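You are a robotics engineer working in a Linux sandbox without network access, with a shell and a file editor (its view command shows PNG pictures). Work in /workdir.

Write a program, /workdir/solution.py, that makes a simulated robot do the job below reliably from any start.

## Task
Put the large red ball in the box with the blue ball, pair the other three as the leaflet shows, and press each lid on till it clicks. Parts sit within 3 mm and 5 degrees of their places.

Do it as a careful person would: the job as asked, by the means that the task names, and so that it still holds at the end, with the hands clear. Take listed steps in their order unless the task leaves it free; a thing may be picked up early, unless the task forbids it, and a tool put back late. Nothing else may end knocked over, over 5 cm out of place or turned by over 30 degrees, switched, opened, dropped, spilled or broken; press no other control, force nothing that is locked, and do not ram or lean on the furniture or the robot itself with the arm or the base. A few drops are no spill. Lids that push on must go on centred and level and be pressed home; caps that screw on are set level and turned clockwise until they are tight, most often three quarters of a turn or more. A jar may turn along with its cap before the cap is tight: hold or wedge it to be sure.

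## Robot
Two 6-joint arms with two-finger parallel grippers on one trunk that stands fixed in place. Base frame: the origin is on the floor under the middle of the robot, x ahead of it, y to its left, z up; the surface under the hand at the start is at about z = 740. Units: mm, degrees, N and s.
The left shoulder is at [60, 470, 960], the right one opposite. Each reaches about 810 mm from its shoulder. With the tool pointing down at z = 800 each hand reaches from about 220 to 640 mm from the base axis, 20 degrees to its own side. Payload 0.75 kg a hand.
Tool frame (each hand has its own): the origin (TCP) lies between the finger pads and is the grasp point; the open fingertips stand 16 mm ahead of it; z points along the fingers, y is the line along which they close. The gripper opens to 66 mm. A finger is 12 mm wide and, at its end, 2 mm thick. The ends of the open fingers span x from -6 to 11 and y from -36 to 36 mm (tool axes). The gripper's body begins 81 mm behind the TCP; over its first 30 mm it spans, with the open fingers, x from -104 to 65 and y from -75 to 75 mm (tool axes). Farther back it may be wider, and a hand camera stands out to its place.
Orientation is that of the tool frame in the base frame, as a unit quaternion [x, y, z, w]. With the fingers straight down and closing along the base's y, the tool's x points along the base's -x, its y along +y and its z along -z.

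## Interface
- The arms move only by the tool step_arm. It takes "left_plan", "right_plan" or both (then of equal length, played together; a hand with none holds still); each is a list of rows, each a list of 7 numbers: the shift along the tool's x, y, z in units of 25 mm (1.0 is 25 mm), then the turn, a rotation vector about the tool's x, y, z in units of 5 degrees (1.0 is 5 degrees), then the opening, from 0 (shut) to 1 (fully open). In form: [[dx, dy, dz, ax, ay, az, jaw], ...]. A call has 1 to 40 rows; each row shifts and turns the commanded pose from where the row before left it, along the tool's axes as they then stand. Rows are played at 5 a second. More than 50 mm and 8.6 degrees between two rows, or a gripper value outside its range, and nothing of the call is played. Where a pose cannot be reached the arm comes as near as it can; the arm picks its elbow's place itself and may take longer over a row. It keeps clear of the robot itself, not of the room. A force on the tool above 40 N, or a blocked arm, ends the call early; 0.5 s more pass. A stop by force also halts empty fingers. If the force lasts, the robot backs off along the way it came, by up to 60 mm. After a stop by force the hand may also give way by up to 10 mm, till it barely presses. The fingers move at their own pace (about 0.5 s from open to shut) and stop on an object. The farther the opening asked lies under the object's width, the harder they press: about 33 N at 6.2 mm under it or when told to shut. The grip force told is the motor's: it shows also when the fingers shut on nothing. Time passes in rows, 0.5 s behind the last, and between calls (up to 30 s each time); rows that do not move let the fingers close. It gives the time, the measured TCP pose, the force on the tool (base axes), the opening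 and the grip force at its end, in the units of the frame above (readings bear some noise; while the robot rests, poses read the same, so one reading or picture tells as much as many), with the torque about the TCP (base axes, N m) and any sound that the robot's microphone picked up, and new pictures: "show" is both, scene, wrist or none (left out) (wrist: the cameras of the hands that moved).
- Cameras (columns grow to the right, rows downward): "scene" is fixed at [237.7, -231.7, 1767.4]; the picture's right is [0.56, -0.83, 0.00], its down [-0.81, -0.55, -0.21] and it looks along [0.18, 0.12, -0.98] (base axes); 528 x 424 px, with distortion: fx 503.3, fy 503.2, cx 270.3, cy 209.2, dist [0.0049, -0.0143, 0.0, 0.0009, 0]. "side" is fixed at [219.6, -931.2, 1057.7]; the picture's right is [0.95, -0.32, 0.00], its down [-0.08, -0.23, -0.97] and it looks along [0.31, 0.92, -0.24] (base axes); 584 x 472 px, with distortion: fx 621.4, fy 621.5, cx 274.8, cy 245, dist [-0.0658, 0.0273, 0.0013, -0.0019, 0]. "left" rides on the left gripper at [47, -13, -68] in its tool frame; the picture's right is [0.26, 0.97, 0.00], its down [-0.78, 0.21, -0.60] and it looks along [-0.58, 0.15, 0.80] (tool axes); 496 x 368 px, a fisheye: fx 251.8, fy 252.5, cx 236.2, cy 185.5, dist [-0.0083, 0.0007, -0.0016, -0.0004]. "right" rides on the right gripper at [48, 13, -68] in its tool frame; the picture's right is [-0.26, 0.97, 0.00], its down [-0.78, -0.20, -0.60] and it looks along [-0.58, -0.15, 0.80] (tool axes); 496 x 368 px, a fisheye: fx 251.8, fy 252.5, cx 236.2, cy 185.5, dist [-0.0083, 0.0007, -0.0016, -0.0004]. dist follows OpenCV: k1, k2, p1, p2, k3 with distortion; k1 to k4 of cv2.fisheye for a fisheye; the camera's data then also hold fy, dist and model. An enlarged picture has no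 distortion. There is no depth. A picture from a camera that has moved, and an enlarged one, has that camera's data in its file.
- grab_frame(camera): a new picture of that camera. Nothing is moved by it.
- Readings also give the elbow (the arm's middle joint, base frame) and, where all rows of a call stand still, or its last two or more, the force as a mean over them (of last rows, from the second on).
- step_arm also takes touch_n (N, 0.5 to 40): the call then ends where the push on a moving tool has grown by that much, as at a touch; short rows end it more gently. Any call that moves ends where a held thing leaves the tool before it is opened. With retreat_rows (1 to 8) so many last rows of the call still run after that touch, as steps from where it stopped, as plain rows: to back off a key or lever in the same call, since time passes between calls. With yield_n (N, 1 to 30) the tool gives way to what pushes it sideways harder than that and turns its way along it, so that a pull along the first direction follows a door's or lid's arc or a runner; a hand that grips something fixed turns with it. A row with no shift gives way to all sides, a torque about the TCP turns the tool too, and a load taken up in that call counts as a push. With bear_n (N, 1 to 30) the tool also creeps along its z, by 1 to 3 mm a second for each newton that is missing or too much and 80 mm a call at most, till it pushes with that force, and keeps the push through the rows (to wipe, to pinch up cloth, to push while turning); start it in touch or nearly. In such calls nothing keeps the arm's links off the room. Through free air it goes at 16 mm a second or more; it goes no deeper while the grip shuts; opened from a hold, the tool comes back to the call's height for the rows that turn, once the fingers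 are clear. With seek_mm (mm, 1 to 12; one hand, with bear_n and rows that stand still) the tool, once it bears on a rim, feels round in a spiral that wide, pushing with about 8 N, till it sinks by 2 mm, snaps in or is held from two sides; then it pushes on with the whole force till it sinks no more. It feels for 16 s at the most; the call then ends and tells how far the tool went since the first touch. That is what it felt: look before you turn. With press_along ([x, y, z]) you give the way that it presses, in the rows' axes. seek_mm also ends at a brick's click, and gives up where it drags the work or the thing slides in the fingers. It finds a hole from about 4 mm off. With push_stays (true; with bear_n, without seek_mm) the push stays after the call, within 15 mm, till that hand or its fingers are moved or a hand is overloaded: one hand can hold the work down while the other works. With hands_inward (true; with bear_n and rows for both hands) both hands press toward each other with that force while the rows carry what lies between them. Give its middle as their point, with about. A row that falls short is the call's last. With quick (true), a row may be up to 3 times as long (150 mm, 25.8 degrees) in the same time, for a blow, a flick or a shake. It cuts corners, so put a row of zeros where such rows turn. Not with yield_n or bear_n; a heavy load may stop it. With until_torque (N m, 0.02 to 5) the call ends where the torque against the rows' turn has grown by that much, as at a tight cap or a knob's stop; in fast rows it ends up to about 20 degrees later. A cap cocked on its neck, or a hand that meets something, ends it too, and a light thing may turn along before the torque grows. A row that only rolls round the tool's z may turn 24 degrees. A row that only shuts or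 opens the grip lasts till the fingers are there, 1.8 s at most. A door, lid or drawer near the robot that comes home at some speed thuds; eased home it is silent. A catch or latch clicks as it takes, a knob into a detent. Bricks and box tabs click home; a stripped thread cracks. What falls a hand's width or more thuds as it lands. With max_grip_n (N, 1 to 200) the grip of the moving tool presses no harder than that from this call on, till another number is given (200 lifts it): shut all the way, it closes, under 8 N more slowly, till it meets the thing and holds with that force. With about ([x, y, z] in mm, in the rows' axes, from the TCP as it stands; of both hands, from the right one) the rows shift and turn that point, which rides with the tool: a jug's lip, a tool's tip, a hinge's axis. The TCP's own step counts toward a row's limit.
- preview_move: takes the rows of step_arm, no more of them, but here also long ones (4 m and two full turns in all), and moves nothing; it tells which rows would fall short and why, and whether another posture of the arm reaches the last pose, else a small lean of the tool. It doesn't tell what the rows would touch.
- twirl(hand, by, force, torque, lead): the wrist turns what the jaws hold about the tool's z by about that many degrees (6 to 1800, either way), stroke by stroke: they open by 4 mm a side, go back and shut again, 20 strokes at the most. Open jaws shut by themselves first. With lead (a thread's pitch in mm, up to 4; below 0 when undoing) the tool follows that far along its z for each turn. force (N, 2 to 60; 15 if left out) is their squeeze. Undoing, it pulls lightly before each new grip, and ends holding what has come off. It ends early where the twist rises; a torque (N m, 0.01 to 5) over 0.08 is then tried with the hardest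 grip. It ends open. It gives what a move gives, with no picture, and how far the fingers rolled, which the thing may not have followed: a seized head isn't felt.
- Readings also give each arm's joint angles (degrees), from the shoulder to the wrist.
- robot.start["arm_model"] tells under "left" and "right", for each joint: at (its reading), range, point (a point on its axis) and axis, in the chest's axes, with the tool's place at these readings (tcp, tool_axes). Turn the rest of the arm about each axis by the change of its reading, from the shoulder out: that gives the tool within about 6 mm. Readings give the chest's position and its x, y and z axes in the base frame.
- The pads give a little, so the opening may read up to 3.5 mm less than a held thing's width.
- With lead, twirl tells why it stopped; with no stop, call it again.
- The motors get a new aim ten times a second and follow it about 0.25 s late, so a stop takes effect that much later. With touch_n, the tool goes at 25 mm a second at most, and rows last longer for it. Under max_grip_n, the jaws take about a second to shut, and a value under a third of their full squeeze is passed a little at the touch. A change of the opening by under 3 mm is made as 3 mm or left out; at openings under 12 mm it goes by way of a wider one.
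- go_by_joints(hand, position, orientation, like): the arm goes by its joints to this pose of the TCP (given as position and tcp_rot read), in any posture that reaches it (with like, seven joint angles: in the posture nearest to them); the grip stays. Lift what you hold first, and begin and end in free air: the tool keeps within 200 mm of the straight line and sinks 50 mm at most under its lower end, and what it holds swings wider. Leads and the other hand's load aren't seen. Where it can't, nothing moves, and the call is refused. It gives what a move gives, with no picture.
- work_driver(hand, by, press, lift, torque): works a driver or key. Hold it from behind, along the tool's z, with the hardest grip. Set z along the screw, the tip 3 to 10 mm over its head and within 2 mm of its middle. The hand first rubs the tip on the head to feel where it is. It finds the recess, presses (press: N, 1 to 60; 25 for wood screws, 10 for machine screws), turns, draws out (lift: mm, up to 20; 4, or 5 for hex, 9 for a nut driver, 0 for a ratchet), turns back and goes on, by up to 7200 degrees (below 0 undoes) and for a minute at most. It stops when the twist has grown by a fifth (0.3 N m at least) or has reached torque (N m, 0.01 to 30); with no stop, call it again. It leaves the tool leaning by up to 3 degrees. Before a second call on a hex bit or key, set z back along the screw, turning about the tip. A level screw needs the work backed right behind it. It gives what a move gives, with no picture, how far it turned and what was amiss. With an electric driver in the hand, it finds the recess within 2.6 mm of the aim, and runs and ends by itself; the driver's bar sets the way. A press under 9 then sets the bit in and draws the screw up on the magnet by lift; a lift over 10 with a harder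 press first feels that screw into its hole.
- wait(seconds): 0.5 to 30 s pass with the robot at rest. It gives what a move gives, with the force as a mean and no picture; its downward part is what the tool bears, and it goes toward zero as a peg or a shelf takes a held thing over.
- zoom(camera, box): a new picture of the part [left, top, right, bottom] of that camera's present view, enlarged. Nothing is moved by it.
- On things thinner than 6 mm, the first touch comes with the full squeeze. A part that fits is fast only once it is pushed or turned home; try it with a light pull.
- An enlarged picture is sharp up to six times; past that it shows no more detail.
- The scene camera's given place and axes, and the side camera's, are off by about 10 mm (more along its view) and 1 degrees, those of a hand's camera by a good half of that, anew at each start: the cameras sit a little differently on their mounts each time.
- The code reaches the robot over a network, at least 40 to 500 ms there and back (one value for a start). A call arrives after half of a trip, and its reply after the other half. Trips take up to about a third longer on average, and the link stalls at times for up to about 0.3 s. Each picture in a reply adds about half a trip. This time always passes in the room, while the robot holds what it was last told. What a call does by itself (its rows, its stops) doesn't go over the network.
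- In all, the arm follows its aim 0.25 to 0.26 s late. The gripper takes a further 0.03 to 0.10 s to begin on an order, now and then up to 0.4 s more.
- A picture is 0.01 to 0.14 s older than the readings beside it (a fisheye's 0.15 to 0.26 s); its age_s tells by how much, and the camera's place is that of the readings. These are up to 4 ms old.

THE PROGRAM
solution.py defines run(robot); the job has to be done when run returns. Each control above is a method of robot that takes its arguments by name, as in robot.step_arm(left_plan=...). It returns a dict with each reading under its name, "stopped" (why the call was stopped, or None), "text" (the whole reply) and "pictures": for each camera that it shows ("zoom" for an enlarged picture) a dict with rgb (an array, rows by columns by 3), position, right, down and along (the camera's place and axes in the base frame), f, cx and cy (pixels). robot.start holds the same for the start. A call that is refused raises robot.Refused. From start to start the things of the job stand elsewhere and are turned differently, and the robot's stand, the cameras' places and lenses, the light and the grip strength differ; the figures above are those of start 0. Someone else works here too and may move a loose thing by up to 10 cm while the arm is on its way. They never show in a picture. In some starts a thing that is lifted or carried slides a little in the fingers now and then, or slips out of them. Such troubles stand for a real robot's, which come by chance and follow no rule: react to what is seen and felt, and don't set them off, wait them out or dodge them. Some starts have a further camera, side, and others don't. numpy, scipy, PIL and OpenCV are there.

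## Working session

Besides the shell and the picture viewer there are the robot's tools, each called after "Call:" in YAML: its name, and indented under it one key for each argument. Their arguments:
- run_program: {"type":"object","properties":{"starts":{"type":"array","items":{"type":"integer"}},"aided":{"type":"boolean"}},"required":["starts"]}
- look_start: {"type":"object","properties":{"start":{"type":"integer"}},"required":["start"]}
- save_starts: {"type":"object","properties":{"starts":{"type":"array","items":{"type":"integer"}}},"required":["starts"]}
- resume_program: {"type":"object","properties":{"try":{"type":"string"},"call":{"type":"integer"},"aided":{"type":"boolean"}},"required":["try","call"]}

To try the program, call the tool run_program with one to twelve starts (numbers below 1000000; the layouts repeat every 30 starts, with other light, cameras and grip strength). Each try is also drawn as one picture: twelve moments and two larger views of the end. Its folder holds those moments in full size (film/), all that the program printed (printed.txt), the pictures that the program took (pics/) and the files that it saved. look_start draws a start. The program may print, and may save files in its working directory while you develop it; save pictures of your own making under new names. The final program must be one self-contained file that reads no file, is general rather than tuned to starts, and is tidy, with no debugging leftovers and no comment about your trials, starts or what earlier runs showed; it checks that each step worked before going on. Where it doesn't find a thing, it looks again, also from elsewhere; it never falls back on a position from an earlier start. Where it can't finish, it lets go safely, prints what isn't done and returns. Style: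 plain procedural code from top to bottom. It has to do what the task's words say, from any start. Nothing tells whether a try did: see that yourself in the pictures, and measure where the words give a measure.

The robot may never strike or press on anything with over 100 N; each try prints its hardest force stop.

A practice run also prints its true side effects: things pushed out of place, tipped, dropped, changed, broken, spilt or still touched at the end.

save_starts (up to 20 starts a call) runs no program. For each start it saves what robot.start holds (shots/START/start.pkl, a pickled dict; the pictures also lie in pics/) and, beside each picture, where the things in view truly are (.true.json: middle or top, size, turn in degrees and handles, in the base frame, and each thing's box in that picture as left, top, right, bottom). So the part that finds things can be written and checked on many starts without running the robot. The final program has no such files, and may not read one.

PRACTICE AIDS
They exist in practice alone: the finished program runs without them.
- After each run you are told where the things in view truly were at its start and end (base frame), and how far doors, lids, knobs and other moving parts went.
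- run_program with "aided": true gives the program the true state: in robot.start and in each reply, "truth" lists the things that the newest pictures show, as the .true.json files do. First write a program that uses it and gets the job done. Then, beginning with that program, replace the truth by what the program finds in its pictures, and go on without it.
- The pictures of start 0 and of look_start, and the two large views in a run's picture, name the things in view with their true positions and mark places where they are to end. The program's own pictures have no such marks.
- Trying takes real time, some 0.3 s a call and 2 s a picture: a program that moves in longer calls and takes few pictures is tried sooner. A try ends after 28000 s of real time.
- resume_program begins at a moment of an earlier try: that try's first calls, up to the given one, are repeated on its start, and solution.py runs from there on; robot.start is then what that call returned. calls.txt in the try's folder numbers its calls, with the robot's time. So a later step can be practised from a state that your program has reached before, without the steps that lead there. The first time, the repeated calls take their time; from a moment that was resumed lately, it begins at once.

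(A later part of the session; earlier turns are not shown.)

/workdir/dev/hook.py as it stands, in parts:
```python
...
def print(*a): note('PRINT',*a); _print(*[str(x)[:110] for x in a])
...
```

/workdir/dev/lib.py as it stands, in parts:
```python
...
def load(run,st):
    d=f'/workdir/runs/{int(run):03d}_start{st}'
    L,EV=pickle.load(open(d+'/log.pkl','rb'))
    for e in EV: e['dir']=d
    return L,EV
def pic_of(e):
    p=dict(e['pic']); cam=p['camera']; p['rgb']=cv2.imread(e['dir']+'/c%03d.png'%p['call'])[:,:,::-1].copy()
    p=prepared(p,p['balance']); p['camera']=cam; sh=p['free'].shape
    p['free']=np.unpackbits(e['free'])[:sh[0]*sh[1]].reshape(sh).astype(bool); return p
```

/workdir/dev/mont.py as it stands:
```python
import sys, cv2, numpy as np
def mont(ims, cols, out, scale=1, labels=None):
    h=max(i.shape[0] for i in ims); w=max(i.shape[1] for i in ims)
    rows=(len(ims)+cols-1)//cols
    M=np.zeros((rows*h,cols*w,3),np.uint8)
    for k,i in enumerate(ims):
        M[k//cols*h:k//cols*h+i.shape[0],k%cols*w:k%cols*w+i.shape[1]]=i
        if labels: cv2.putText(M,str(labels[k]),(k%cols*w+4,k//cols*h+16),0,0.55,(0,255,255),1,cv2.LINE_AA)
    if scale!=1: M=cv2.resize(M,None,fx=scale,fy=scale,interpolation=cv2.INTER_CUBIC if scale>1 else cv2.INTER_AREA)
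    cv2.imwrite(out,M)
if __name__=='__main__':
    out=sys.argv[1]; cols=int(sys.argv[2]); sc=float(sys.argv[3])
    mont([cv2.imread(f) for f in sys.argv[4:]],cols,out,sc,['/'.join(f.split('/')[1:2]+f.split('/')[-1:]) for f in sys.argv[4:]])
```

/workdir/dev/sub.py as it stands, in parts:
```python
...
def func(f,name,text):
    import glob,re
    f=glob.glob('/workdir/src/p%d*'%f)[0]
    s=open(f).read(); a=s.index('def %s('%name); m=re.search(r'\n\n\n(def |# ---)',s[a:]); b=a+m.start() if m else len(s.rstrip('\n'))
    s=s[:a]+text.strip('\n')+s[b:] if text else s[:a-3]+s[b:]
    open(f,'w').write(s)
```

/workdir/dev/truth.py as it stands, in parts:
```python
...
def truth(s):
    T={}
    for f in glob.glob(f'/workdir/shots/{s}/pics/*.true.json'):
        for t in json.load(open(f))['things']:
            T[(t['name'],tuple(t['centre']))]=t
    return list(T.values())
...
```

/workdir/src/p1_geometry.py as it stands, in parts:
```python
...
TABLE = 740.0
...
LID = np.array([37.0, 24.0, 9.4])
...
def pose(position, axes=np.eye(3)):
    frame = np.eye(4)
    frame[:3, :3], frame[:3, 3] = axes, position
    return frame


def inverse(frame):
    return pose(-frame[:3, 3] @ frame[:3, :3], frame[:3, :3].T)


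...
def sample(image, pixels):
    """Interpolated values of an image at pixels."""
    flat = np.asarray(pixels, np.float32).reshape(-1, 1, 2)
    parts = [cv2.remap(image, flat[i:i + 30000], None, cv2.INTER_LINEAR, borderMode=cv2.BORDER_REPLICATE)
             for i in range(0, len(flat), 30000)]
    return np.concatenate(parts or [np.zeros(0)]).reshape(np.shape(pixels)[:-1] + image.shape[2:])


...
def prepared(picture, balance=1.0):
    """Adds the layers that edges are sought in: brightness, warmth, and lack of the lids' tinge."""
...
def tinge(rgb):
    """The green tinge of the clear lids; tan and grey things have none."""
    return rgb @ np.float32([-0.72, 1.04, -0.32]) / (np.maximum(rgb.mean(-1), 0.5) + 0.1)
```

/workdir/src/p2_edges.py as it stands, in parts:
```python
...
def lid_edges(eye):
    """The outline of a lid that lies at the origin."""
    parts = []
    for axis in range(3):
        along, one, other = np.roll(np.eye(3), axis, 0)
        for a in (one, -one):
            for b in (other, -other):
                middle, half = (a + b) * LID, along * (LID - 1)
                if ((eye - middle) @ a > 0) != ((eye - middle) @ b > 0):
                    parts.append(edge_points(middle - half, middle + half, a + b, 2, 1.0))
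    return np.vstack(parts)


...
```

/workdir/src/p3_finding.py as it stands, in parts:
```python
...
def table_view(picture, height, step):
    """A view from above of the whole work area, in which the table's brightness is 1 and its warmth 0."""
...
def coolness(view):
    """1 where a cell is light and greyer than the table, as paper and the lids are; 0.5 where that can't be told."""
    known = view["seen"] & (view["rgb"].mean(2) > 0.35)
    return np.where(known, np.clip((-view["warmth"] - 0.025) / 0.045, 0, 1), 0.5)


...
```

```bash
cd /workdir && cat src/p6*; cat dev/hook.py dev/build.sh dev/sub.py
```

```text
# ---------------------------------------------------------------- searching

def views(job):
    """Pictures of the work area: first the scene camera's and then, while more are asked for, the hands'."""
    for arm in job["arms"].values():
        park(job, arm)
    job["overview"] = scene_picture(job)
    yield job["overview"]
    for arm in job["arms"].values():
        side = SIDE[arm["hand"]]
        set_fingers(job, arm, OPEN)
        for ahead, aside in ((-130, 280), (-110, 30), (30, 220)):
            place = np.array([job["rack"][0, 3] + ahead, side * aside, TABLE + 130])
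            travel(job, arm, pose(place, hand_axes(0.4 * unit(place - arm["shoulder"])[:2], -170 * side)), 30)
            yield hand_picture(job, arm)
        park(job, arm)


def resting_place(job, picture, ball):
    """Where, on its line of sight, a ball lies: in a box, on the rack's plate or on the table."""
    for height, half_x, half_y, across in ((SEAT_Z, 30, 165, 17), (8 + BALL, 75, 165, 40)):
        place = on_level(picture, pixels_of(picture, ball), TABLE + height)
        x, y, _ = apply(inverse(job["rack"]), place)
        if -half_x < x < min(half_x, 50) and abs(y) < half_y and abs(y % 80 - 40) <= across:
            return place
    return on_level(picture, pixels_of(picture, ball), TABLE + BALL + 1.5)


def seek_ball(job, colour):
    """A ball's place, or None. The places of the other loose things are brought up to date too."""
    for picture in views(job):
        view = table_view(picture, BALL + 4, 1.25)
        if picture["name"] == "scene":
            job["lids"] = find_lids(picture, job["rack"], job["leaflet"], job["covered"])
            job["balls"] = {other: place for other, _ in PAIRS if other != colour
                            for place in ball_candidates(view, other, job["rack"], job["leaflet"])[:1]}
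        fits = [fit_ball(enlarged(job, picture, corners(pose(place), 30, 30)), colour, place, 4, 3)
                for place in ball_candidates(view, colour, job["rack"], job["leaflet"])]
        plainness, ball = max(fits, key=first, default=(0, None))
        if plainness > 0.3:
            job["balls"][colour] = resting_place(job, picture, ball)
            return job["balls"][colour]
    return None


def seek_lids(job):
    """Finds the lids that are not pressed on yet."""
    job["lids"] = []
    for picture in views(job):
        for lid in find_lids(picture, job["rack"], job["leaflet"], job["covered"]):
            if all(length(lid[:2, 3] - other[:2, 3]) > 40 for other in job["lids"]):
                job["lids"].append(lid)
            if len(job["lids"]) + len(job["covered"]) == len(BOX_Y):
                return


# ---------------------------------------------------------------- handling

def choose_arm(job, arm):
    """Gets the other arm out of this one's way."""
    for other in job["arms"].values():
        if other is not arm:
            park(job, other)


def grip(job, arm, width):
    """Shuts the fingers on a thing of this width, and lifts it."""
    arm["taken_at"] = tips_now(arm)
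    set_fingers(job, arm, 0)
    check_grip(arm, width)
    move(job, arm, [raised(arm["taken_at"], 25)], 5)
    check_grip(arm, width)


def check_grip(arm, width):
    if not width - 5 < arm["width"] < width + 2.5:
        raise RuntimeError(f"{arm['hand']} hand: the fingers are {arm['width']:.0f} mm apart, not {width:.0f}")


def let_go(job, arm, opening):
    """Opens the fingers just enough, and lifts the hand away."""
    set_fingers(job, arm, opening)
    move(job, arm, [raised(tips_now(arm), 25)], 4)


def set_down(job, arm, tips):
    travel(job, arm, raised(tips, 12), 20)
    move(job, arm, [tips], 2)
    settle(job, arm, tips, 3)
    let_go(job, arm, arm["width"] + 9)


def recover(job):
    """After trouble: lifts the hands clear, and puts what they still hold back where it was taken."""
    for arm in job["arms"].values():
        holding = arm["opening"] == 0 and arm["width"] > 8
        if holding and length(gap(tips_now(arm), arm["taken_at"])) < 6:
            let_go(job, arm, arm["width"] + 9)
            holding = False
        if arm["lost"]:
            play(job, arm, [raised(arm["aim"], height) for height in range(0, 45, 5)])
            take_up_aim(job, arm)
        if holding and arm["width"] > 8:
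            set_down(job, arm, arm["taken_at"])


def attempt(job, step, *arguments):
    """Carries out a step; after trouble the hands are made ready for another go."""
    try:
        step(job, *arguments)
    except (RuntimeError, job["robot"].Refused) as trouble:
        print(f"Trying again: {trouble}")
        recover(job)


def nearest_spots(job, half_x, half_y, angles, count):
    """Free frames on the table, the handiest for both arms."""
    spots = find_spots(job["overview"], half_x, half_y, angles)
    if not spots:
        raise RuntimeError("there is no free place on the table")
    return sorted(spots, key=lambda spot: length(spot[:2, 3] - [330, 0]))[:5 * count:5]


# ---------------------------------------------------------------- the balls

def sight_ball(picture, colour, near, reach, depth):
    plainness, ball = fit_ball(picture, colour, near, reach, depth)
    if plainness < 0.12:
        raise RuntimeError(f"the {colour} ball is not where it was")
    return ball


def pick_ball(job, arm, colour, grasp):
    choose_arm(job, arm)
    set_fingers(job, arm, 50)
    travel(job, arm, raised(grasp, 35), 30)
    ball = job["balls"].pop(colour)
    around = pose(-ball) @ grasp
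    ball = sight_ball(hand_picture(job, arm), colour, ball, 10, 4)
    set_fingers(job, arm, BALL_OPENING)
    move(job, arm, [raised(pose(ball) @ around, 20), pose(ball) @ around], 4)
    for _ in range(4):
        ball = sight_ball(hand_picture(job, arm), colour, ball, 5, 1.5)
        miss = apply(inverse(tips_now(arm)), ball) - inverse(around)[:3, 3]
        if (np.abs(miss) < [1.3, 2, 1.5]).all():
            break
        settle(job, arm, pose(ball) @ around, 1)
    grip(job, arm, 2 * BALL)


def put_ball(job, arm, colour, box, release):
    """Lets the held ball go when the hand's camera shows it over its seat."""
    travel(job, arm, raised(release, 12), 20)
    target = seat_of(job, box) + 0.5 * job["rack"][:3, 0]
    for height in (12, 0, 0, 0):
        picture = hand_picture(job, arm)
        if not sight_rack(job, arm, picture):
            raise RuntimeError(f"{arm['hand']} hand: its camera does not find the rack")
        tips = picture["camera"] @ inverse(arm["mount"])
        miss = (target - sight_ball(picture, colour, apply(tips, [0, 0, -BALL_DEPTH]), 6, 1.5)) * [1, 1, 0]
        if height == 0 and length(miss) < 1.3:
            break
        release[:2, 3] = tips_now(arm)[:2, 3] + miss[:2]
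        settle(job, arm, raised(release, height), 1.5 if height else 0.8)
        settle(job, arm, release, 0.8)
    check_grip(arm, 2 * BALL)
    let_go(job, arm, 2 * BALL + 4)


def carry_ball(job, colour, box):
    """Takes a ball to its box, or, if no arm reaches both, to a place where the other arm can take it over."""
    arms, ball = list(job["arms"].values()), job["balls"][colour]
    grasps = [ball_grasp(job, arm, ball, ball) for arm in arms]
    releases = [ball_release(job, arm, box) for arm in arms]
    chosen = int(np.argmin([grasp[0] + min(release[0], DETOUR) for grasp, release in zip(grasps, releases)]))
    if grasps[chosen][0] > 3 * AT_LIMIT:
        raise RuntimeError(f"the {colour} ball is out of reach")
    if releases[chosen][0] < DETOUR:
        pick_ball(job, arms[chosen], colour, grasps[chosen][1])
        put_ball(job, arms[chosen], colour, box, releases[chosen][1])
    else:
        holds = min(([ball_grasp(job, arm, spot[:3, 3] + BALL * UP, ball) for arm in arms]
                     for spot in nearest_spots(job, 28, 28, (0,), 6)), key=lambda both: both[0][0] + both[1][0])
        pick_ball(job, arms[chosen], colour, grasps[chosen][1])
        set_down(job, arms[chosen], holds[chosen][1])


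def pair_ball(job, colour, box):
    """Works on a ball till it is seen in its seat."""
    for tries_left in range(7, -1, -1):
        ball = seek_ball(job, colour)
        if ball is not None and length(ball - seat_of(job, box)) < 3:
            job["paired"].add(box)
        if ball is None or box in job["paired"] or not tries_left:
            return
        attempt(job, carry_ball, colour, box)


# ---------------------------------------------------------------- the lids

def sight_lid(picture, near, spread):
    lid, share = fit_lid(picture, near, spread)
    if share < 0.3:
        raise RuntimeError("a lid is not where it was")
    return lid


def sight_held_lid(arm, picture, held):
    """The fingertips' frame in the frame of the lid that they hold."""
    tips = picture["camera"] @ inverse(arm["mount"])
    return inverse(sight_lid(picture, tips @ inverse(held), (2, 1, 2, 2.5, 3, 2))) @ tips


def pick_lid(job, arm, lid, grasp):
    """Picks a lid up, and gives the fingertips' frame in the lid's."""
    choose_arm(job, arm)
    set_fingers(job, arm, OPEN)
    travel(job, arm, raised(grasp, 40), 30)
    job["lids"] = [other for other in job["lids"] if other is not lid]
    held = inverse(lid) @ grasp
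    lid = sight_lid(hand_picture(job, arm), lid, (4, 4, 2, 0.5, 0.5, 3))
    set_fingers(job, arm, LID_OPENING)
    move(job, arm, [raised(lid @ held, 20), lid @ held], 4)
    settle(job, arm, sight_lid(hand_picture(job, arm), lid, (2, 2, 1, 0.3, 0.3, 2)) @ held, 2)
    grip(job, arm, 2 * LID[1])
    return sight_held_lid(arm, hand_picture(job, arm), held)


def put_lid(job, arm, box, held, goal):
    """Lowers the held lid over the neck of a box; if it meets the rim instead, it is lifted and aimed anew."""
    home = goal @ inverse(held)
    travel(job, arm, raised(goal, 16), 20)
    for _ in range(12):
        picture = hand_picture(job, arm)
        if not sight_rack(job, arm, picture):
            raise RuntimeError(f"{arm['hand']} hand: its camera does not find the rack")
        check_grip(arm, 2 * LID[1])
        held = sight_held_lid(arm, picture, held)
        miss = gap(raised(home, 11), tips_now(arm) @ inverse(held))
        if length(miss[:2]) > 0.9 or abs(miss[2]) > 2 or length(miss[3:]) > 1.5:
            settle(job, arm, raised(home @ held, 11), 0.6)
            continue
        move(job, arm, [raised(home @ held, -1.5)], 1.5)
        if gap(tips_now(arm), home @ held)[2] < 2.2:
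            let_go(job, arm, LID_OPENING - 2)
            return
        move(job, arm, [raised(home @ held, 13)], 2)
    raise RuntimeError("a lid does not go on its box")


def press_lid(job, box):
    """Presses on the middle of the lid that sits on a box, harder and harder till it clicks."""
    home = home_of(job, box)
    plans = [(*lid_press(job, arm, box), arm) for arm in job["arms"].values()]
    _, top, arm = min(plans, key=lambda plan: plan[0] + length(gap(tips_now(plan[2]), home)[:3]) / 300)
    choose_arm(job, arm)
    travel(job, arm, raised(top, 15), 25)
    miss = gap(sight_lid(hand_picture(job, arm), home, (1.5, 1.5, 2, 1.5, 1.5, 1.5)), home)
    if length(miss[:2]) > 3 or miss[2] > 4 or length(miss[3:]) > 4.5:
        raise RuntimeError("a lid does not sit on its box")
    set_fingers(job, arm, 0)
    settle(job, arm, raised(top, 6), 2)
    clicks = job["clicks"]
    move(job, arm, [top], 1.5)
    for force in (8, 13, 18, 23, 28):
        push_down(job, arm, joints_for(arm, top), force)
        if job["clicks"] > clicks:
            job["covered"].add(box)
            break
    push_down(job, arm, arm["joints"], 0)
    move(job, arm, [raised(top, 25)], 4)
    if box not in job["covered"]:
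        raise RuntimeError("a lid did not click")


def carry_lid(job, boxes):
    """Takes a lid to one of these boxes, or, if no grip suits both places, to a place where it is gripped anew."""
    picks = [lid_holds(job, lid, lid[:3, 3]) for lid in job["lids"]]
    homes = [lid_holds(job, home_of(job, box), None)[0] for box in boxes]
    costs = np.array([[min((pick + home).min(), DETOUR) for home in homes] for pick, _ in picks])
    i, j = min(zip(*linear_sum_assignment(costs)), key=lambda ij: costs[ij] - 3 * min(picks[ij[0]][0].min(), DETOUR))
    lid, box = job["lids"][i], boxes[j]
    if costs[i, j] < DETOUR:
        arm, grasp = picks[i][1][np.argmin(picks[i][0] + homes[j])]
    else:
        cost, grasp, arm = min(((*lid_grasp(job, arm, lid), arm) for arm in job["arms"].values()), key=first)
        if cost > 3 * AT_LIMIT:
            raise RuntimeError("a lid is out of reach")
    held = pick_lid(job, arm, lid, grasp)
    blocks, points = obstacles(job), hand_points(LID_OPENING)
    cost, goal = lid_hold(arm, blocks, points, home_of(job, box), held)
    if cost < DETOUR:
        put_lid(job, arm, box, held, goal)
        press_lid(job, box)
        return
    plans = []
    for spot in nearest_spots(job, LID[0] + 10, LID[1] + 12, range(0, 180, 30), 50):
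        cost, goal = lid_hold(arm, blocks, points, raised(spot, LID[2]), held)
        plans.append((cost + min((lid_holds(job, raised(spot, LID[2]), None)[0] + homes[j]).min(), DETOUR), goal))
    set_down(job, arm, min(plans, key=first)[1])


def close_boxes(job):
    """Works on the lids till each box that holds its pair has clicked shut."""
    for _ in range(16):
        boxes = sorted(job["paired"] - job["covered"])
        if not boxes:
            return
        seek_lids(job)
        if not job["lids"]:
            return
        attempt(job, carry_lid, boxes)


# ---------------------------------------------------------------- the job

def set_up(job):
    """Finds the rack, which all places are counted from, and calibrates the cameras and arms on it."""
    for arm in job["arms"].values():
        take_up_aim(job, arm)
        park(job, arm)
    raw = job["robot"].grab_frame(camera="scene")["pictures"]["scene"]
    job["balance"] = colour_balance(raw)
    picture = dict(prepared(raw, job["balance"]), name="scene")
    rack = find_rack(picture)
    if rack is None:
        raise RuntimeError("the rack is not in view")
    close = enlarged(job, picture, corners(rack, 75, 170))
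    seen = fit_model(close, inverse(close["camera"]) @ rack, rack_edges, (0, 0, 20), (2, 2, 12, 0.7, 0.7, 0.5),
                     0.5)["seen"]
    job["rack"] = pose([*rack[:2, 3], TABLE], about_z(heading(rack)))
    job["scene"] = picture["camera"] = close["camera"] = job["rack"] @ inverse(seen)
    job["leaflet"] = find_leaflet(picture, job["rack"])
    job["box_of"] = find_boxed_colours(close, job["rack"])
    for arm in job["arms"].values():
        calibrate(job, arm)
        park(job, arm)


def run(robot):
    job = dict(robot=robot, arms={hand: new_arm(robot.start, hand) for hand in HANDS}, clicks=0, balls={}, lids=[],
               box_of={}, paired=set(), covered=set())
    try:
        set_up(job)
        for colour, boxed in PAIRS:
            pair_ball(job, colour, job["box_of"][boxed])
        close_boxes(job)
    except (RuntimeError, robot.Refused) as trouble:
        print(f"Giving up: {trouble}")
    try:
        recover(job)
        for arm in job["arms"].values():
            park(job, arm)
    except (RuntimeError, robot.Refused) as trouble:
        print(f"The hands could not be drawn back: {trouble}")
    for colour, boxed in PAIRS:
        if job["box_of"].get(boxed) not in job["paired"]:
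            print(f"Not done: the {colour} ball is not in its place beside the {boxed} one.")
        if job["box_of"].get(boxed) not in job["covered"]:
            print(f"Not done: no lid has clicked on the box with the {boxed} ball.")


# ---- development logging
import pickle as _pk, time as _tm, traceback as _tb
np.set_printoptions(suppress=True, linewidth=200, precision=1)
_LOG=[]; _NOTES=[]; _EV=[]; _JOB={}
def note(*a): _NOTES.append('[%d] '%len(_LOG)+' '.join(' '.join((('%.2f'%x if isinstance(x,float) else str(x)) for x in a)).split()).replace('[ ','['))
_print=print
def print(*a): note('PRINT',*a); _print(*[str(x)[:110] for x in a])
class _Proxy:
    def __init__(s,r): s._r=r; s.start=r.start; s.Refused=r.Refused
    def __getattr__(s,n):
        def call(**k):
            r=getattr(s._r,n)(**k)
            for p in (r.get('pictures') or {}).values(): p['call']=len(_LOG)+1; cv2.imwrite('c%03d.png'%p['call'],p['rgb'][:,:,::-1])
            _LOG.append((n,k,{a:b for a,b in r.items() if a!='pictures'}))
            extra=[l for l in r['text'].split('\n') if not l.startswith(('left_','right_','chest','time','truth','taken')) and 'joints allow' not in l and 'times; it' not in l and l]
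            if extra: note('TEXT',extra)
            return r
        return call
def _keep(kind,picture,**k):
    _EV.append(dict(kind=kind,n=len(_LOG),pic={a:b for a,b in picture.items() if a not in('rgb','colour','layers','free')},free=np.packbits(picture['free']),**k))
def _wrap(name,after=None,before=None):
    f=globals()[name]
    def g(*a,**k):
        b=before(*a) if before else None
        r=f(*a,**k)
        if after: after(r,b,*a)
        return r
    globals()[name]=g
_wrap('fit_model',lambda f,b,picture,guess,model,centre,spread,enough:_keep('fit',picture,guess=guess,edges=model(inverse(f['seen'])[:3,3]).astype(np.float32),centre=centre,spread=spread,fit=f,by=_tb.extract_stack()[-3].name))
def _a(r,b,picture,colour,near,reach,depth):
    _keep('ball',picture,colour=colour,near=near,reach=reach,depth=depth,ball=r[1] if r[0]>0 else None,plain=r[0]); note('  ball',colour,float(r[0]),near.round(),r[1]-near)
_wrap('fit_ball',_a)
_wrap('fit_lid',lambda r,b,picture,guess,spread:note('  lid',float(r[1]),r[0][:3,3].round(),gap(inverse(guess)@r[0],np.eye(4))))
_wrap('find_lids',lambda r,b,picture,rack,leaflet,covered:_keep('lids',picture,rack=rack,leaflet=leaflet,covered=set(covered),lids=r))
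def _a(ok,t,job,arm,picture):
    f=_EV[-1]['fit']; note('  sight',ok,float(f['share']),f['count'],gap(picture['camera']@inverse(arm['mount']),t))
_wrap('sight_rack',_a,lambda job,arm,p:tips_now(arm))
_wrap('settle',lambda r,n,job,arm,goal,*a:note('  settle',len(_LOG)-n,gap(tips_now(arm),goal)),lambda *a:len(_LOG))
def _a(r,b,job,arm,goals,step):
    if step<=2 and _tb.extract_stack()[-3].name!='settle' or length(arm['force'])>6: note('  moved',_tb.extract_stack()[-3].name,goals[-1][2,3].round(),gap(tips_now(arm),goals[-1]),'F',arm['force'])
_wrap('move',_a)
_wrap('push_down',lambda r,b,job,arm,q,F:F and note('  push',F,arm['force'],gap(tips_now(arm),tips_at(arm,q))[:3]))
_wrap('calibrate',lambda r,b,job,arm:note('CAL',arm['hand'],arm['errors']))
_wrap('grip',lambda r,b,job,arm,w:note('  grip',arm['width'],_LOG[-1][2][arm['hand']+'_grasp_force']))
def _a(r,b,job): _JOB.update(job); note('SETUP',job['rack'][:2,3],heading(job['rack']),job['box_of'],None if job['leaflet'] is None else job['leaflet'][:2,3])
_wrap('set_up',_a)
for _n in ('pick_ball','put_ball','pick_lid','put_lid','set_down'):
    _wrap(_n,None,lambda job,arm,*a,_n=_n:note(_n.upper(),arm['hand'],*[x for x in a if isinstance(x,(str,int))],a[-1][:3,3].round(),(a[-1][:2,2]*10).round(),'q',joints_for(arm,a[-1]).round()))
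_wrap('press_lid',None,lambda job,box:note('PRESS',box))
_wrap('seek_ball',lambda r,b,job,c:note('SEEK',c,None if r is None else (r.round(),r-seat_of(job,job['box_of'][dict(PAIRS)[c]]))))
_wrap('seek_lids',lambda r,b,job:note('LIDS',*[np.r_[l[:3,3],heading(l)].round() for l in job['lids']]))
_run=run
def run(robot):
    t=_tm.process_time()
    try: _run(_Proxy(robot))
    finally:
        note('cpu',_tm.process_time()-t); _JOB.pop('robot',0)
        _pk.dump((_LOG,_EV),open('log.pkl','wb')); _pk.dump(_JOB,open('job.pkl','wb')); open('notes.txt','w').write('\n'.join(_NOTES).replace('array','')+'\n')
cd /workdir; cat src/p*.py "$@" > solution.py; python3 -m py_compile solution.py
def sub(f,a,b):
    import glob
    f=glob.glob('/workdir/src/p%d*'%f)[0]
    s=open(f).read(); assert s.count(a)==1,(f,a,s.count(a)); open(f,'w').write(s.replace(a,b))
def func(f,name,text):
    import glob,re
    f=glob.glob('/workdir/src/p%d*'%f)[0]
    s=open(f).read(); a=s.index('def %s('%name); m=re.search(r'\n\n\n(def |# ---)',s[a:]); b=a+m.start() if m else len(s.rstrip('\n'))
    s=s[:a]+text.strip('\n')+s[b:] if text else s[:a-3]+s[b:]
    open(f,'w').write(s)
```

```bash
cd /workdir && cat dev/lib.py dev/cache.py dev/tr.py dev/show.py dev/truth.py; echo ------; cat tmp/lidev2.py; ls tmp runs
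```

```text
import glob,pickle,sys,time
for _f in sorted(glob.glob('/workdir/src/p*.py')): exec(compile(open(_f).read(),_f,'exec'))
from mont import mont
np.set_printoptions(suppress=True,linewidth=200,precision=2)
def draw(pic,seen,model,im=None,col=(0,0,255),sc=2):
    if im is None: im=cv2.resize(np.ascontiguousarray(pic['rgb'][:,:,::-1]),None,fx=sc,fy=sc,interpolation=cv2.INTER_CUBIC)
    e=model(inverse(seen)[:3,3]); at,n=edge_view(pic,seen,e)
    for u in at[in_view(pic,at)]: cv2.circle(im,tuple(int(round(x*16)) for x in (u+.5)*sc-.5),14,col,-1,cv2.LINE_AA,4)
    return im
def load(run,st):
    d=f'/workdir/runs/{int(run):03d}_start{st}'
    L,EV=pickle.load(open(d+'/log.pkl','rb'))
    for e in EV: e['dir']=d
    return L,EV
def pic_of(e):
    p=dict(e['pic']); cam=p['camera']; p['rgb']=cv2.imread(e['dir']+'/c%03d.png'%p['call'])[:,:,::-1].copy()
    p=prepared(p,p['balance']); p['camera']=cam; sh=p['free'].shape
    p['free']=np.unpackbits(e['free'])[:sh[0]*sh[1]].reshape(sh).astype(bool); return p
# caches balanced scene pictures with rack etc. for the saved starts
import sys,json; sys.path.insert(0,'/workdir/dev')
exec(open('/workdir/dev/lib.py').read())
out=[]
for s in range(90):
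    raw=pickle.load(open(f'shots/{s}/start.pkl','rb'))['pictures']['scene']
    bal=colour_balance(raw); p=prepared(raw,bal); rack=find_rack(p)
    tr=json.load(open(glob.glob(f'shots/{s}/pics/*scene.true.json')[0])); tr=tr if isinstance(tr,list) else tr['things']
    if rack is None: print(s,'no rack'); continue
    out.append(dict(s=s,raw=raw,bal=bal,seen=inverse(p['camera'])@rack,truth=tr))
pickle.dump(out,open('tmp/cache.pkl','wb'))
print({t['name'] for o in out for t in o['truth']})
# tr.py run start : changes of boxes, boxed balls and lids over boxes (aided runs), relative to their places
import sys,pickle,numpy as np
L,EV=pickle.load(open(f'/workdir/runs/{int(sys.argv[1]):03d}_start{sys.argv[2]}/log.pkl','rb'))
lo,hi=(int(sys.argv[3]),int(sys.argv[4])) if len(sys.argv)>3 else (0,9999)
B=np.unique([t['centre'] for l in L[:30] for t in l[2].get('truth',[]) if t['name']=='sample box'],axis=0)[::-1]
last={}
for i,(n,k,r) in enumerate(L):
    out=[]
    for t in r.get('truth',[]):
        d=np.array(t['centre'])-B; j=np.abs(d[:,1]).argmin(); d=d[j]
        if abs(d[0])>35 or abs(d[1])>25: continue
        kind={'sample box':'box','box lid':'lid'}.get(t['name'],'old' if d[0]>0 else 'new')
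        d=d-dict(box=(0,0,0),lid=(0,0,13),old=(17,0,4),new=(-17,0,4))[kind]; v=tuple(int(x) for x in d)+((int(t['yaw']%180-90),t['tilt']) if kind in('box','lid') else ())
        if last.get((kind,j),(0,)*len(v) if kind in('box','old') else None)!=v: out.append(f'{kind}{j}{v}'.replace(' ','')); last[kind,j]=v
    if out and lo<=i<hi: print(i+1,*out)
# show.py run start cols scale calls...
import sys; sys.path.insert(0,'/workdir/dev')
exec(open('/workdir/dev/lib.py').read())
L,EV=load(sys.argv[1],sys.argv[2]); cols=int(sys.argv[3]); sc=float(sys.argv[4]); ims=[]
d=f'/workdir/runs/{int(sys.argv[1]):03d}_start{sys.argv[2]}'
for c in map(int,sys.argv[5:]):
    im=cv2.resize(cv2.imread(d+'/c%03d.png'%c),None,fx=sc,fy=sc,interpolation=cv2.INTER_CUBIC); txt=str(c)
    for e in EV:
        if e['pic'].get('call')!=c: continue
        p=pic_of(e)
        if e['kind']=='fit':
            draw(p,e['fit']['seen'],lambda eye:e['edges'].astype(float),im,(0,0,255) if 'lid' in e['by'] else (0,200,0),sc); txt+=' %s %.2f'%(e['by'][-4:],e['fit']['share'])
        elif e['kind']=='ball':
            u=pixels_of(p,e['near'])*sc; cv2.drawMarker(im,(int(u[0]),int(u[1])),(255,0,0),cv2.MARKER_CROSS,8); txt+=' '+e['colour']+('' if e['ball'] is not None else ' NONE')
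            if e['ball'] is not None: draw(p,inverse(p['camera'])@pose(e['ball']),ball_edges,im,(255,0,255),sc)
    cv2.putText(im,txt,(5,20),0,.6,(0,255,255),2); ims.append(im)
h=max(i.shape[0] for i in ims); w=max(i.shape[1] for i in ims)
out=np.zeros((h*-(-len(ims)//cols),w*cols,3),np.uint8)
for k,i in enumerate(ims): out[k//cols*h:k//cols*h+i.shape[0],k%cols*w:k%cols*w+i.shape[1]]=i
cv2.imwrite('/workdir/tmp/m.png',out)
import json,glob,pickle
def truth(s):
    T={}
    for f in glob.glob(f'/workdir/shots/{s}/pics/*.true.json'):
        for t in json.load(open(f))['things']:
            T[(t['name'],tuple(t['centre']))]=t
    return list(T.values())
if __name__=='__main__':
  for s in range(30):
    T=truth(s)
    d=pickle.load(open(f'shots/{s}/start.pkl','rb'))
    bx=[t for t in T if t['name']=='sample box']
    f=lambda t:'(%d,%d,%d|%d)'%(*t['centre'],t['yaw'])
    g=lambda t:'(%d,%d,%d)'%tuple(t['centre'])
    print(s,'side' in d['pictures'],'B',f(bx[0]),f(bx[-1]),'ball',*[g(t) for t in T if t['name']=='large ball' and not any(abs(t['centre'][0]-b['centre'][0])<25 and abs(t['centre'][1]-b['centre'][1])<15 for b in bx)],'lid',*[f(t)+('T%d'%t['tilt'] if t['tilt'] else '') for t in T if t['name']=='box lid'], set(t['name'] for t in T)-{'sample box','large ball','box lid'}, d['pictures']['scene']['position'].round(),d['pictures']['scene']['f'])
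------
import sys; sys.path.insert(0,'/workdir/dev')
exec(open('/workdir/dev/lib.py').read())
cases=[]
for st,lim in ((0,370),(17,358),(24,999)):
    L,EV=load(16,st); job=pickle.load(open(f'runs/016_start{st}/job.pkl','rb'))
    bx=[t['centre'] for l in L[:40] for t in l[2].get('truth',[]) if t['name']=='sample box']; c=np.unique(bx,axis=0).mean(0); M=job['rack']@pose([-c[0],-c[1],-TABLE])
    for e in EV:
        if e['kind']!='fit' or e['by']!='fit_lid' or e['pic']['name']=='scene' or e['n']>lim or e['spread'][3]<.2: continue
        p=pic_of(e); g=p['camera']@e['guess']
        ts=[t for t in L[e['pic']['call']-1][2]['truth'] if t['name']=='box lid']
        t=min(ts,key=lambda t:length(apply(M,t['centre'])-g[:3,3])); T=M@pose(t['centre'],about_z(t['yaw']+90)@about_y(-t['tilt']*(t['tilt']>1)))
        cases.append((p,T,e['spread'],abs((inverse(job['rack'])@T)[0,3])<10))
def mk(taps,rule):
    def edge_slopes(picture, at, normal, layer, reach):
        steps = np.arange(-reach - 1, reach + 1.1, 0.5)
        line = at[:, None] + steps[None, :, None] * normal[:, None]
        across = (normal @ np.array([[0, 1], [-1, 0]]))[:, None]
        v=sum(sample(picture['layers'], line + k * across) for k in taps)/len(taps); s=v[:,4:]-v[:,:-4]
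        return steps[2:-2], rule(s[...,0],s[...,1],s[...,2])
    return edge_slopes
sm=lambda g,s=1.5:cv2.GaussianBlur(g,(0,0),sigmaX=s,sigmaY=.01)
T3=(-1.5,0,1.5); T7=np.arange(-3,4)*1.7
for name,f in dict(g3=mk(T3,lambda b,w,g:g),g7=mk(T7,lambda b,w,g:1.4*g),g7s=mk(T7,lambda b,w,g:1.6*sm(g)),
     min3=mk(T3,lambda b,w,g:np.minimum(w+g,3*g)),min7=mk(T7,lambda b,w,g:np.minimum(w+g,3*g)),
     geo3=mk(T3,lambda b,w,g:1.5*np.sqrt(np.maximum(w,0)*np.maximum(g,0))),geo7=mk(T7,lambda b,w,g:1.5*np.sqrt(np.maximum(w,0)*np.maximum(g-.02,0))),
     gate7=mk(T7,lambda b,w,g:(w+g)*np.clip(sm(g,2)/.04-.5,0,1)),gate3=mk(T3,lambda b,w,g:(w+g)*np.clip(sm(g,2)/.04-.5,0,1))).items():
    edge_slopes=f; rng=np.random.default_rng(1); R=[]
    for p,T,sp,on in cases:
        o=[fit_lid(p,T@nudge(rng.normal(size=6)*sp,np.zeros(3)),sp) for k in range(2)]
        fs=fit_lid(p,T@pose([0,0,0],about_z(50)),sp)[1]
        R.append(np.r_[gap(o[0][0],T),o[0][1],fs,length(gap(o[0][0],o[1][0])),on])
    R=np.array(R); on=R[:,9]>0
    print(name,'sd on',R[on,:6].std(0),'mean',R[on,:3].mean(0),'sd off',R[~on,:6].std(0),'share',np.percentile(R[:,6],[0,50]),'false',np.percentile(R[:,7],[50,100]),'rep %.2f'%R[on,8].mean())
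runs:
002_start1
004_start0
005_start0
006_start1
006_start11
006_start4
007_start0
008_start0
008_start4
009_start4
013_start17
013_start2
013_start22
013_start24
014_start0
015_start0
016_start0
016_start17
016_start24
017_start17
018_start0
018_start17
019_start0
020_start0
021_start0
022_start0
022_start17
022_start24

tmp:
a.png
a.py
b.png
c.png
cache.pkl
cal.pkl
ch.py
ch2.py
d.png
lidev.py
lidev2.py
lidev3.py
m.png
r1.png
r11.png
r4.png
scenecams.pkl
```

View /workdir/start0/pics/000_scene.png

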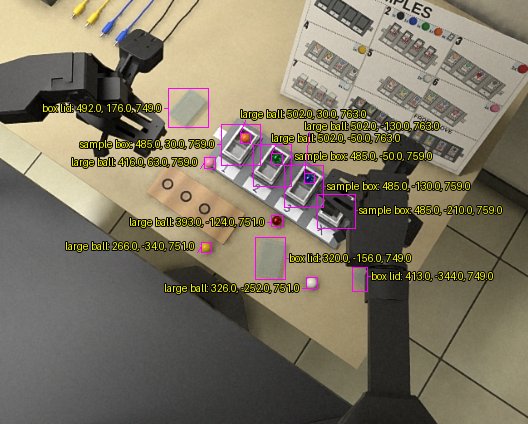

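```bash
cd /workdir && cat tmp/lidev3.py | tail -25; python3 - <<'E'
import sys; sys.path.insert(0,'dev'); from sub import *
func(2,'edge_slopes','''
def edge_slopes(picture, at, normal, layer, reach):
    """How strongly an edge shows along each normal, in half pixels from -reach to reach.

    Layers 0 and 1 have to rise; at a lid's edge (2) the warmth rises as the tinge ends; 3 is any change of colour.
    """
    steps = np.arange(-reach - 1, reach + 1.1, 0.5)
    line = at[:, None] + steps[None, :, None] * normal[:, None]
    along = (normal @ np.array([[0, 1], [-1, 0]]))[:, None]
    taps = 1.7 * np.arange(-3, 4) if layer[0] == 2 else (-1.5, 0, 1.5)
    values = np.mean([sample(picture["colour" if layer[0] == 3 else "layers"], line + k * along) for k in taps], 0)
    if layer[0] == 3:
        light = values ** 2.2 / (2.2 * values.mean(1, keepdims=True) ** 1.2 + 0.05)
        return steps[2:-2], np.linalg.norm(light[:, 4:] - light[:, :-4], axis=2)
    rise = values[:, 4:] - values[:, :-4]
    if layer[0] == 2:
        return steps[2:-2], 1.4 * np.sqrt(np.maximum(rise[..., 1:].sum(2), 0) * np.maximum(rise[..., 2] - 0.02, 0))
    return steps[2:-2], rise[np.arange(len(at)), :, layer.astype(int)]
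''')
sub(2,"middle, half = (a + b) * LID, along * (LID - 1)","middle, half = (a + b) * (LID - 0.3), along * (LID - 1)")
E
cat > tmp/fl.py <<'E'
import sys; sys.path.insert(0,'/workdir/dev')
exec(open('/workdir/dev/lib.py').read())
C=pickle.load(open('tmp/cache.pkl','rb'))
print(C[0]['truth'][:3])
E
python3 tmp/fl.py; cat dev/f1.py | head -50
```

```text
        t=min(ts,key=lambda t:length(apply(M,t['centre'])-g[:3,3])); T=M@pose(t['centre'],about_z(t['yaw']+90)@about_y(-t['tilt']*(t['tilt']>1)))
        cases.append((p,T,e['spread'],abs((inverse(job['rack'])@T)[0,3])<10))
def mk(taps,rule):
    def edge_slopes(picture, at, normal, layer, reach):
        steps = np.arange(-reach - 1, reach + 1.1, 0.5)
        line = at[:, None] + steps[None, :, None] * normal[:, None]
        across = (normal @ np.array([[0, 1], [-1, 0]]))[:, None]
        v=sum(sample(picture['layers'], line + k * across) for k in taps)/len(taps); s=v[:,4:]-v[:,:-4]
        return steps[2:-2], rule(s[...,0],s[...,1],s[...,2])
    return edge_slopes
sm=lambda g,s=1.5:cv2.GaussianBlur(g,(0,0),sigmaX=s,sigmaY=.01)
T3=(-1.5,0,1.5); T7=np.arange(-3,4)*1.7
le=lid_edges
for rule,f in dict(geo=lambda b,w,g:2*np.sqrt(np.maximum(w,0)*np.maximum(g-.02,0)),geo1=lambda b,w,g:1.4*np.sqrt(np.maximum(w+g,0)*np.maximum(g-.02,0))).items():
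  edge_slopes=mk(T7,f)
  for t,sh in ((0,0),(1,0),(1.6,0),(.6,.2),(0,.4),(1,.3)):
    def lid_edges(eye):
        s=1-np.array([sh/37,sh/24,t/2/9.4]); e=le((eye+[0,0,t/2])/s); e[:,:3]=e[:,:3]*s-[0,0,t/2]; return e
    rng=np.random.default_rng(1); R=[]
    for p,T,sp,on in cases:
        o=fit_lid(p,T@nudge(rng.normal(size=6)*sp*.5,np.zeros(3)),sp); g=gap(o[0],T)
        d=unit((T[:3,3]-p['camera'][:3,3])[:2]); g[:2]=g[:2]@d,g[0]*d[1]-g[1]*d[0]
        R.append(np.r_[g,o[1],on])
    R=np.array(R); on=R[:,7]>0
    print(rule,t,sh,'sd on',R[on,:6].std(0),'mean',R[on,:3].mean(0),'sd off',R[~on,:6].std(0),R[~on,:3].mean(0),'share',np.percentile(R[:,6],[0,50]))
[{'name': 'sample box', 'centre': [485.0, 230.0, 759.0], 'size': [48.0, 74.0, 22.0], 'yaw': -90.0, 'tilt': 0, 'foot_top_z': [748.0, 770.0], 'box': [323, 287, 369, 343]}, {'name': 'large ball', 'centre': [502.0, 230.0, 763.0], 'size': [22.0, 22.0, 22.0], 'yaw': -90.0, 'tilt': 0, 'foot_top_z': [752.0, 774.0], 'box': [336, 316, 350, 331]}, {'name': 'sample box', 'centre': [485.0, 150.0, 759.0], 'size': [48.0, 74.0, 22.0], 'yaw': -90.0, 'tilt': 0, 'foot_top_z': [748.0, 770.0], 'box': [278, 268, 324, 322]}]
from lib import *
import exp_base as eb
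items=[]
for s in range(30):
    d=pickle.load(open(f'/workdir/shots/{s}/start.pkl','rb'))
    for h in HANDS: items.append(((s,h),prepared(d['pictures'][h]),pose(*eb.pose(d,h)),d[h+'_gripper_width']))
for s in (1,4,11):
    for r in pickle.load(open(f'/workdir/runs/006_start{s}/log.pkl','rb'))[1:]:
        if r['tag']=='cal' and 10<r[r['hand']+'_gripper_width']<60:
            h=r['hand'];items.append(((s,h),prepared(r['pictures'][h]),pose(*eb.pose(r,h)),r[h+'_gripper_width']))
def fe(w,v):
    a,b,c,d,t,g0,hw=v;P=[]
    for s in(-1,1):
        g=w/2+g0
        P+=[edge_points((hw+a,s*(g+t+d),-1),(hw+a*36,s*(g+t+d*36),-36),(0,s,0),0,1.),edge_points((-hw-b,s*(g+c),-1),(-hw-b*36,s*(g+c*36),-36),(-1,0,0),0,1.),edge_points((-hw+1,s*g,0),(hw-1,s*g,0),(0,0,1),0,.5)]
    return np.vstack([p[np.linspace(0,len(p)-1,n).round().astype(int)] for p,n in zip(P,[30,30,12]*2)])
def fe(w,v):
    a,b,c,d,t,g0,hw=v;P=[]
    def ep(p,q,hi,n): return edge_points(p,q,hi,0,length(np.subtract(p,q))/(n+.5))
    for s in(-1,1):
        g=w/2+g0
        P+=[ep((hw+a,s*(g+t+d),-1),(hw+a*36,s*(g+t+d*36),-36),(0,s,0),30),ep((-hw-b,s*(g+c),-1),(-hw-b*36,s*(g+c*36),-36),(-1,0,0),30),ep((-hw+1,s*g,0),(hw-1,s*g,0),(0,0,1),12)]
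    return np.vstack(P)
v0=np.array([.185,.40,.073,.41,1.7,0,5]);sv=np.array([.03,.03,.02,.02,.4,.3,.3]);v=v0.copy()
TIP=pose([3.3,0,16]);keys=sorted({i[0] for i in items});G={};S={}
for k,p,tool,w in items:
    if k not in G:
        G[k]=inverse(p['camera'])@tool@TIP
        S[k]=fit_model(p,G[k],lambda e:fe(w,v),[0,0,0],[4,4,4,1,1,1],.95)['seen']
for it in range(6):
    n=7+6*len(keys);A=np.zeros((n,n));b=np.zeros(n);rs=[]
    A[:7,:7]+=np.diag(sv**-2)*20;b[:7]-=(v-v0)/sv**2*20
    for i,k in enumerate(keys):
        sp=np.array([3,3,3,.5,.5,.5]);ix=7+6*i+np.arange(6);A[ix,ix]+=sp**-2;b[ix]-=gap(inverse(G[k])@S[k],np.eye(4))/sp**2
    for k,p,tool,w in items:
        e=fe(w,v);at,nr=edge_view(p,S[k],e);st,sl=edge_slopes(p,at,nr,e[:,9],4);j=sl[:,1:-1].argmax(1)+1;ii=np.arange(len(e))
        o=st[j]+.25*(sl[ii,j-1]-sl[ii,j+1])/np.minimum(sl[ii,j-1]-2*sl[ii,j]+sl[ii,j+1],-1e-3)
        W=np.clip(sl[ii,j]/.1,0,1)/(1+o*o)**2*in_view(p,at)
        J=np.stack([((project(p,apply(S[k],fe(w,v+.001*x)[:,:3]))-at)*nr).sum(1)/.001 for x in np.eye(7)]+[((project(p,apply(S[k]@nudge(.05*x,np.zeros(3)),e[:,:3]))-at)*nr).sum(1)/.05 for x in np.eye(6)],1)
        ix=np.r_[:7,7+6*keys.index(k)+np.arange(6)];A[np.ix_(ix,ix)]+=J.T@(J*W[:,None]);b[ix]+=J.T@(W*o);rs.append(np.median(np.abs(o)))
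    x=np.linalg.solve(A,b);v+=x[:7]
    for i,k in enumerate(keys): S[k]=S[k]@nudge(x[7+6*i:13+6*i],np.zeros(3))
print(v.round(3).tolist(),np.percentile(rs,[10,50,90,100]))
for h in HANDS:
    M=np.array([gap(inverse(G[k])@S[k],np.eye(4)) for k in keys if k[1]==h]);print(h,M.mean(0),M.std(0),np.abs(M).max(0))
an=[]
for k,p,tool,w in items[:60]:
    g=p['colour'].mean(2);yy,xx=np.mgrid[:100,:g.shape[1]];th=np.hypot((xx-p['cx'])/p['f'],(yy-p['cy'])/p['fy']);m=g[:100]<10
    an.append((np.percentile(th[m],1) if m.any() else 9,p['f'],p['cx'],p['cy']))
print(np.min(an,0),np.median(an,0),np.max(an,0))
```

```bash
cd /workdir && cat > dev/scn.py <<'E'
# scene cases: saved starts (arms not parked) with truth in the program's frame
import sys; sys.path.insert(0,'/workdir/dev')
exec(open('/workdir/dev/lib.py').read())
from truth import truth
def cases(sel=None):
    for c in pickle.load(open('/workdir/tmp/cache.pkl','rb')):
        if sel is not None and c['s'] not in sel: continue
        T=truth(c['s']); bx=np.array([t['centre'] for t in T if t['name']=='sample box'])
        if len(bx)<4: 
            bx=np.array([t['centre'] for k in (0,30,60) for t in truth(c['s']%30+k) if t['name']=='sample box']); bx=np.unique(bx,axis=0)
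            if len(bx)!=4: continue
        rack=pose([*bx.mean(0)[:2],TABLE]); p=prepared(c['raw'],c['bal']); p['camera']=rack@inverse(c['seen']); p['name']='scene'
        yield c['s'],p,rack,c['truth'],T
E
cat > tmp/fl.py <<'E'
exec(open('/workdir/dev/scn.py').read())
ims=[]
for s,p,rack,tr,T in cases():
    if not any(t['name']=='box lid' and t['centre'][2]>751 for t in T) and s not in(1,3,5,8): continue
    v=table_view(p,LID[2],2.0)
    g=tinge(v['rgb']); tan=v['seen']&(np.abs(v['warmth'])<.04); g-=np.median(g[tan])
    a=np.clip(v['rgb']*170,0,255); b=np.dstack([np.clip(g/.05*200+50,0,255)]*3); c=np.dstack([coolness(v)*255]*3)
    ims.append(np.hstack([x[::-1,::-1][40:330,60:500] for x in (a,b,c)])[:,:,::-1]); print(s)
cv2.imwrite('tmp/m.png',np.vstack(ims[:4]))
E
python3 tmp/fl.py | tr '\n' ' '
```

```text
3 5 8 [ WARN:0@1.808] global loadsave.cpp:1063 imwrite_ Unsupported depth image for selected encoder is fallbacked to CV_8U.
```

View /workdir/tmp/m.png

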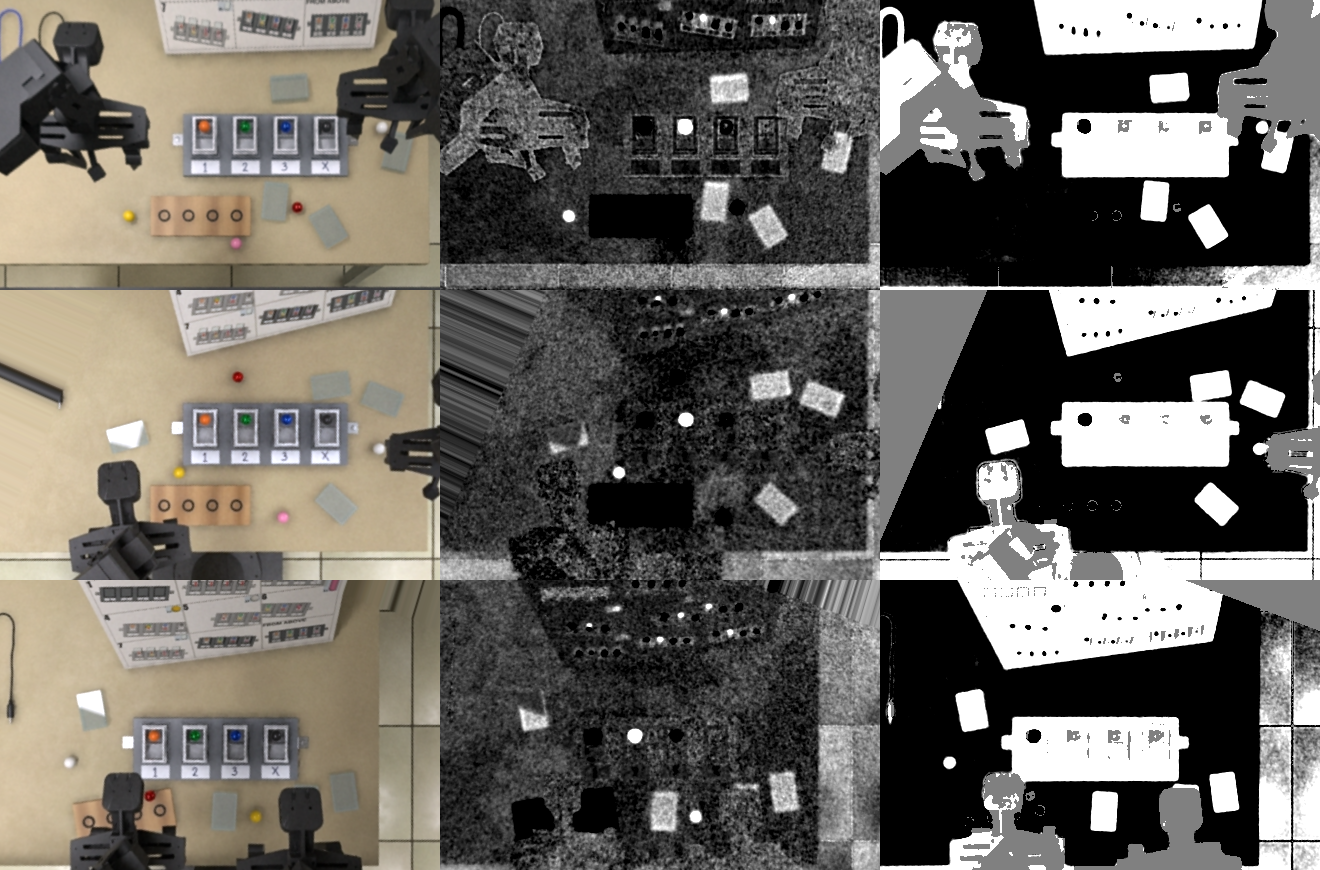

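```bash
cd /workdir && cat > tmp/fl.py <<'E'
exec(open('/workdir/dev/scn.py').read())
ims=[]
for st in (0,17,24):
  L,EV=load(16,st); E=[e for e in EV if e['kind']=='lids' and e['pic']['name']=='scene']
  print(st,[(e['n'],len(e['covered'])) for e in E])
  for e in E[-1:]:
    p=pic_of(e)
    v=table_view(p,LID[2],2.0)
    g=tinge(v['rgb']); tan=v['seen']&(np.abs(v['warmth'])<.04); g-=np.median(g[tan])
    a=np.clip(v['rgb']*170,0,255); b=np.dstack([np.clip(g/.05*200+50,0,255)]*3); c=np.dstack([coolness(v)*255]*3)
    ims.append(np.hstack([x[::-1,::-1][60:330,60:500] for x in (a,b,c)])[:,:,::-1].astype(np.uint8))
cv2.imwrite('tmp/m.png',np.vstack(ims[:4]))
E
python3 tmp/fl.py
```

```text
0 [(35, 0), (57, 0), (59, 0), (84, 0), (86, 0), (98, 0), (133, 0), (145, 0), (176, 0), (188, 0), (200, 0), (212, 0), (216, 0), (243, 0), (245, 0), (247, 0), (249, 0), (251, 0), (253, 0), (255, 0), (257, 0), (301, 1)]
17 [(35, 0), (66, 0), (68, 0), (91, 0), (93, 0), (121, 0), (162, 0), (201, 0), (224, 0), (250, 0), (252, 0), (301, 1), (346, 2)]
24 [(35, 0), (56, 0), (58, 0), (88, 0), (90, 0), (114, 0), (146, 0), (173, 0), (197, 0), (226, 0), (253, 0), (282, 0), (284, 0), (307, 0), (309, 0), (376, 1), (426, 2)]
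```

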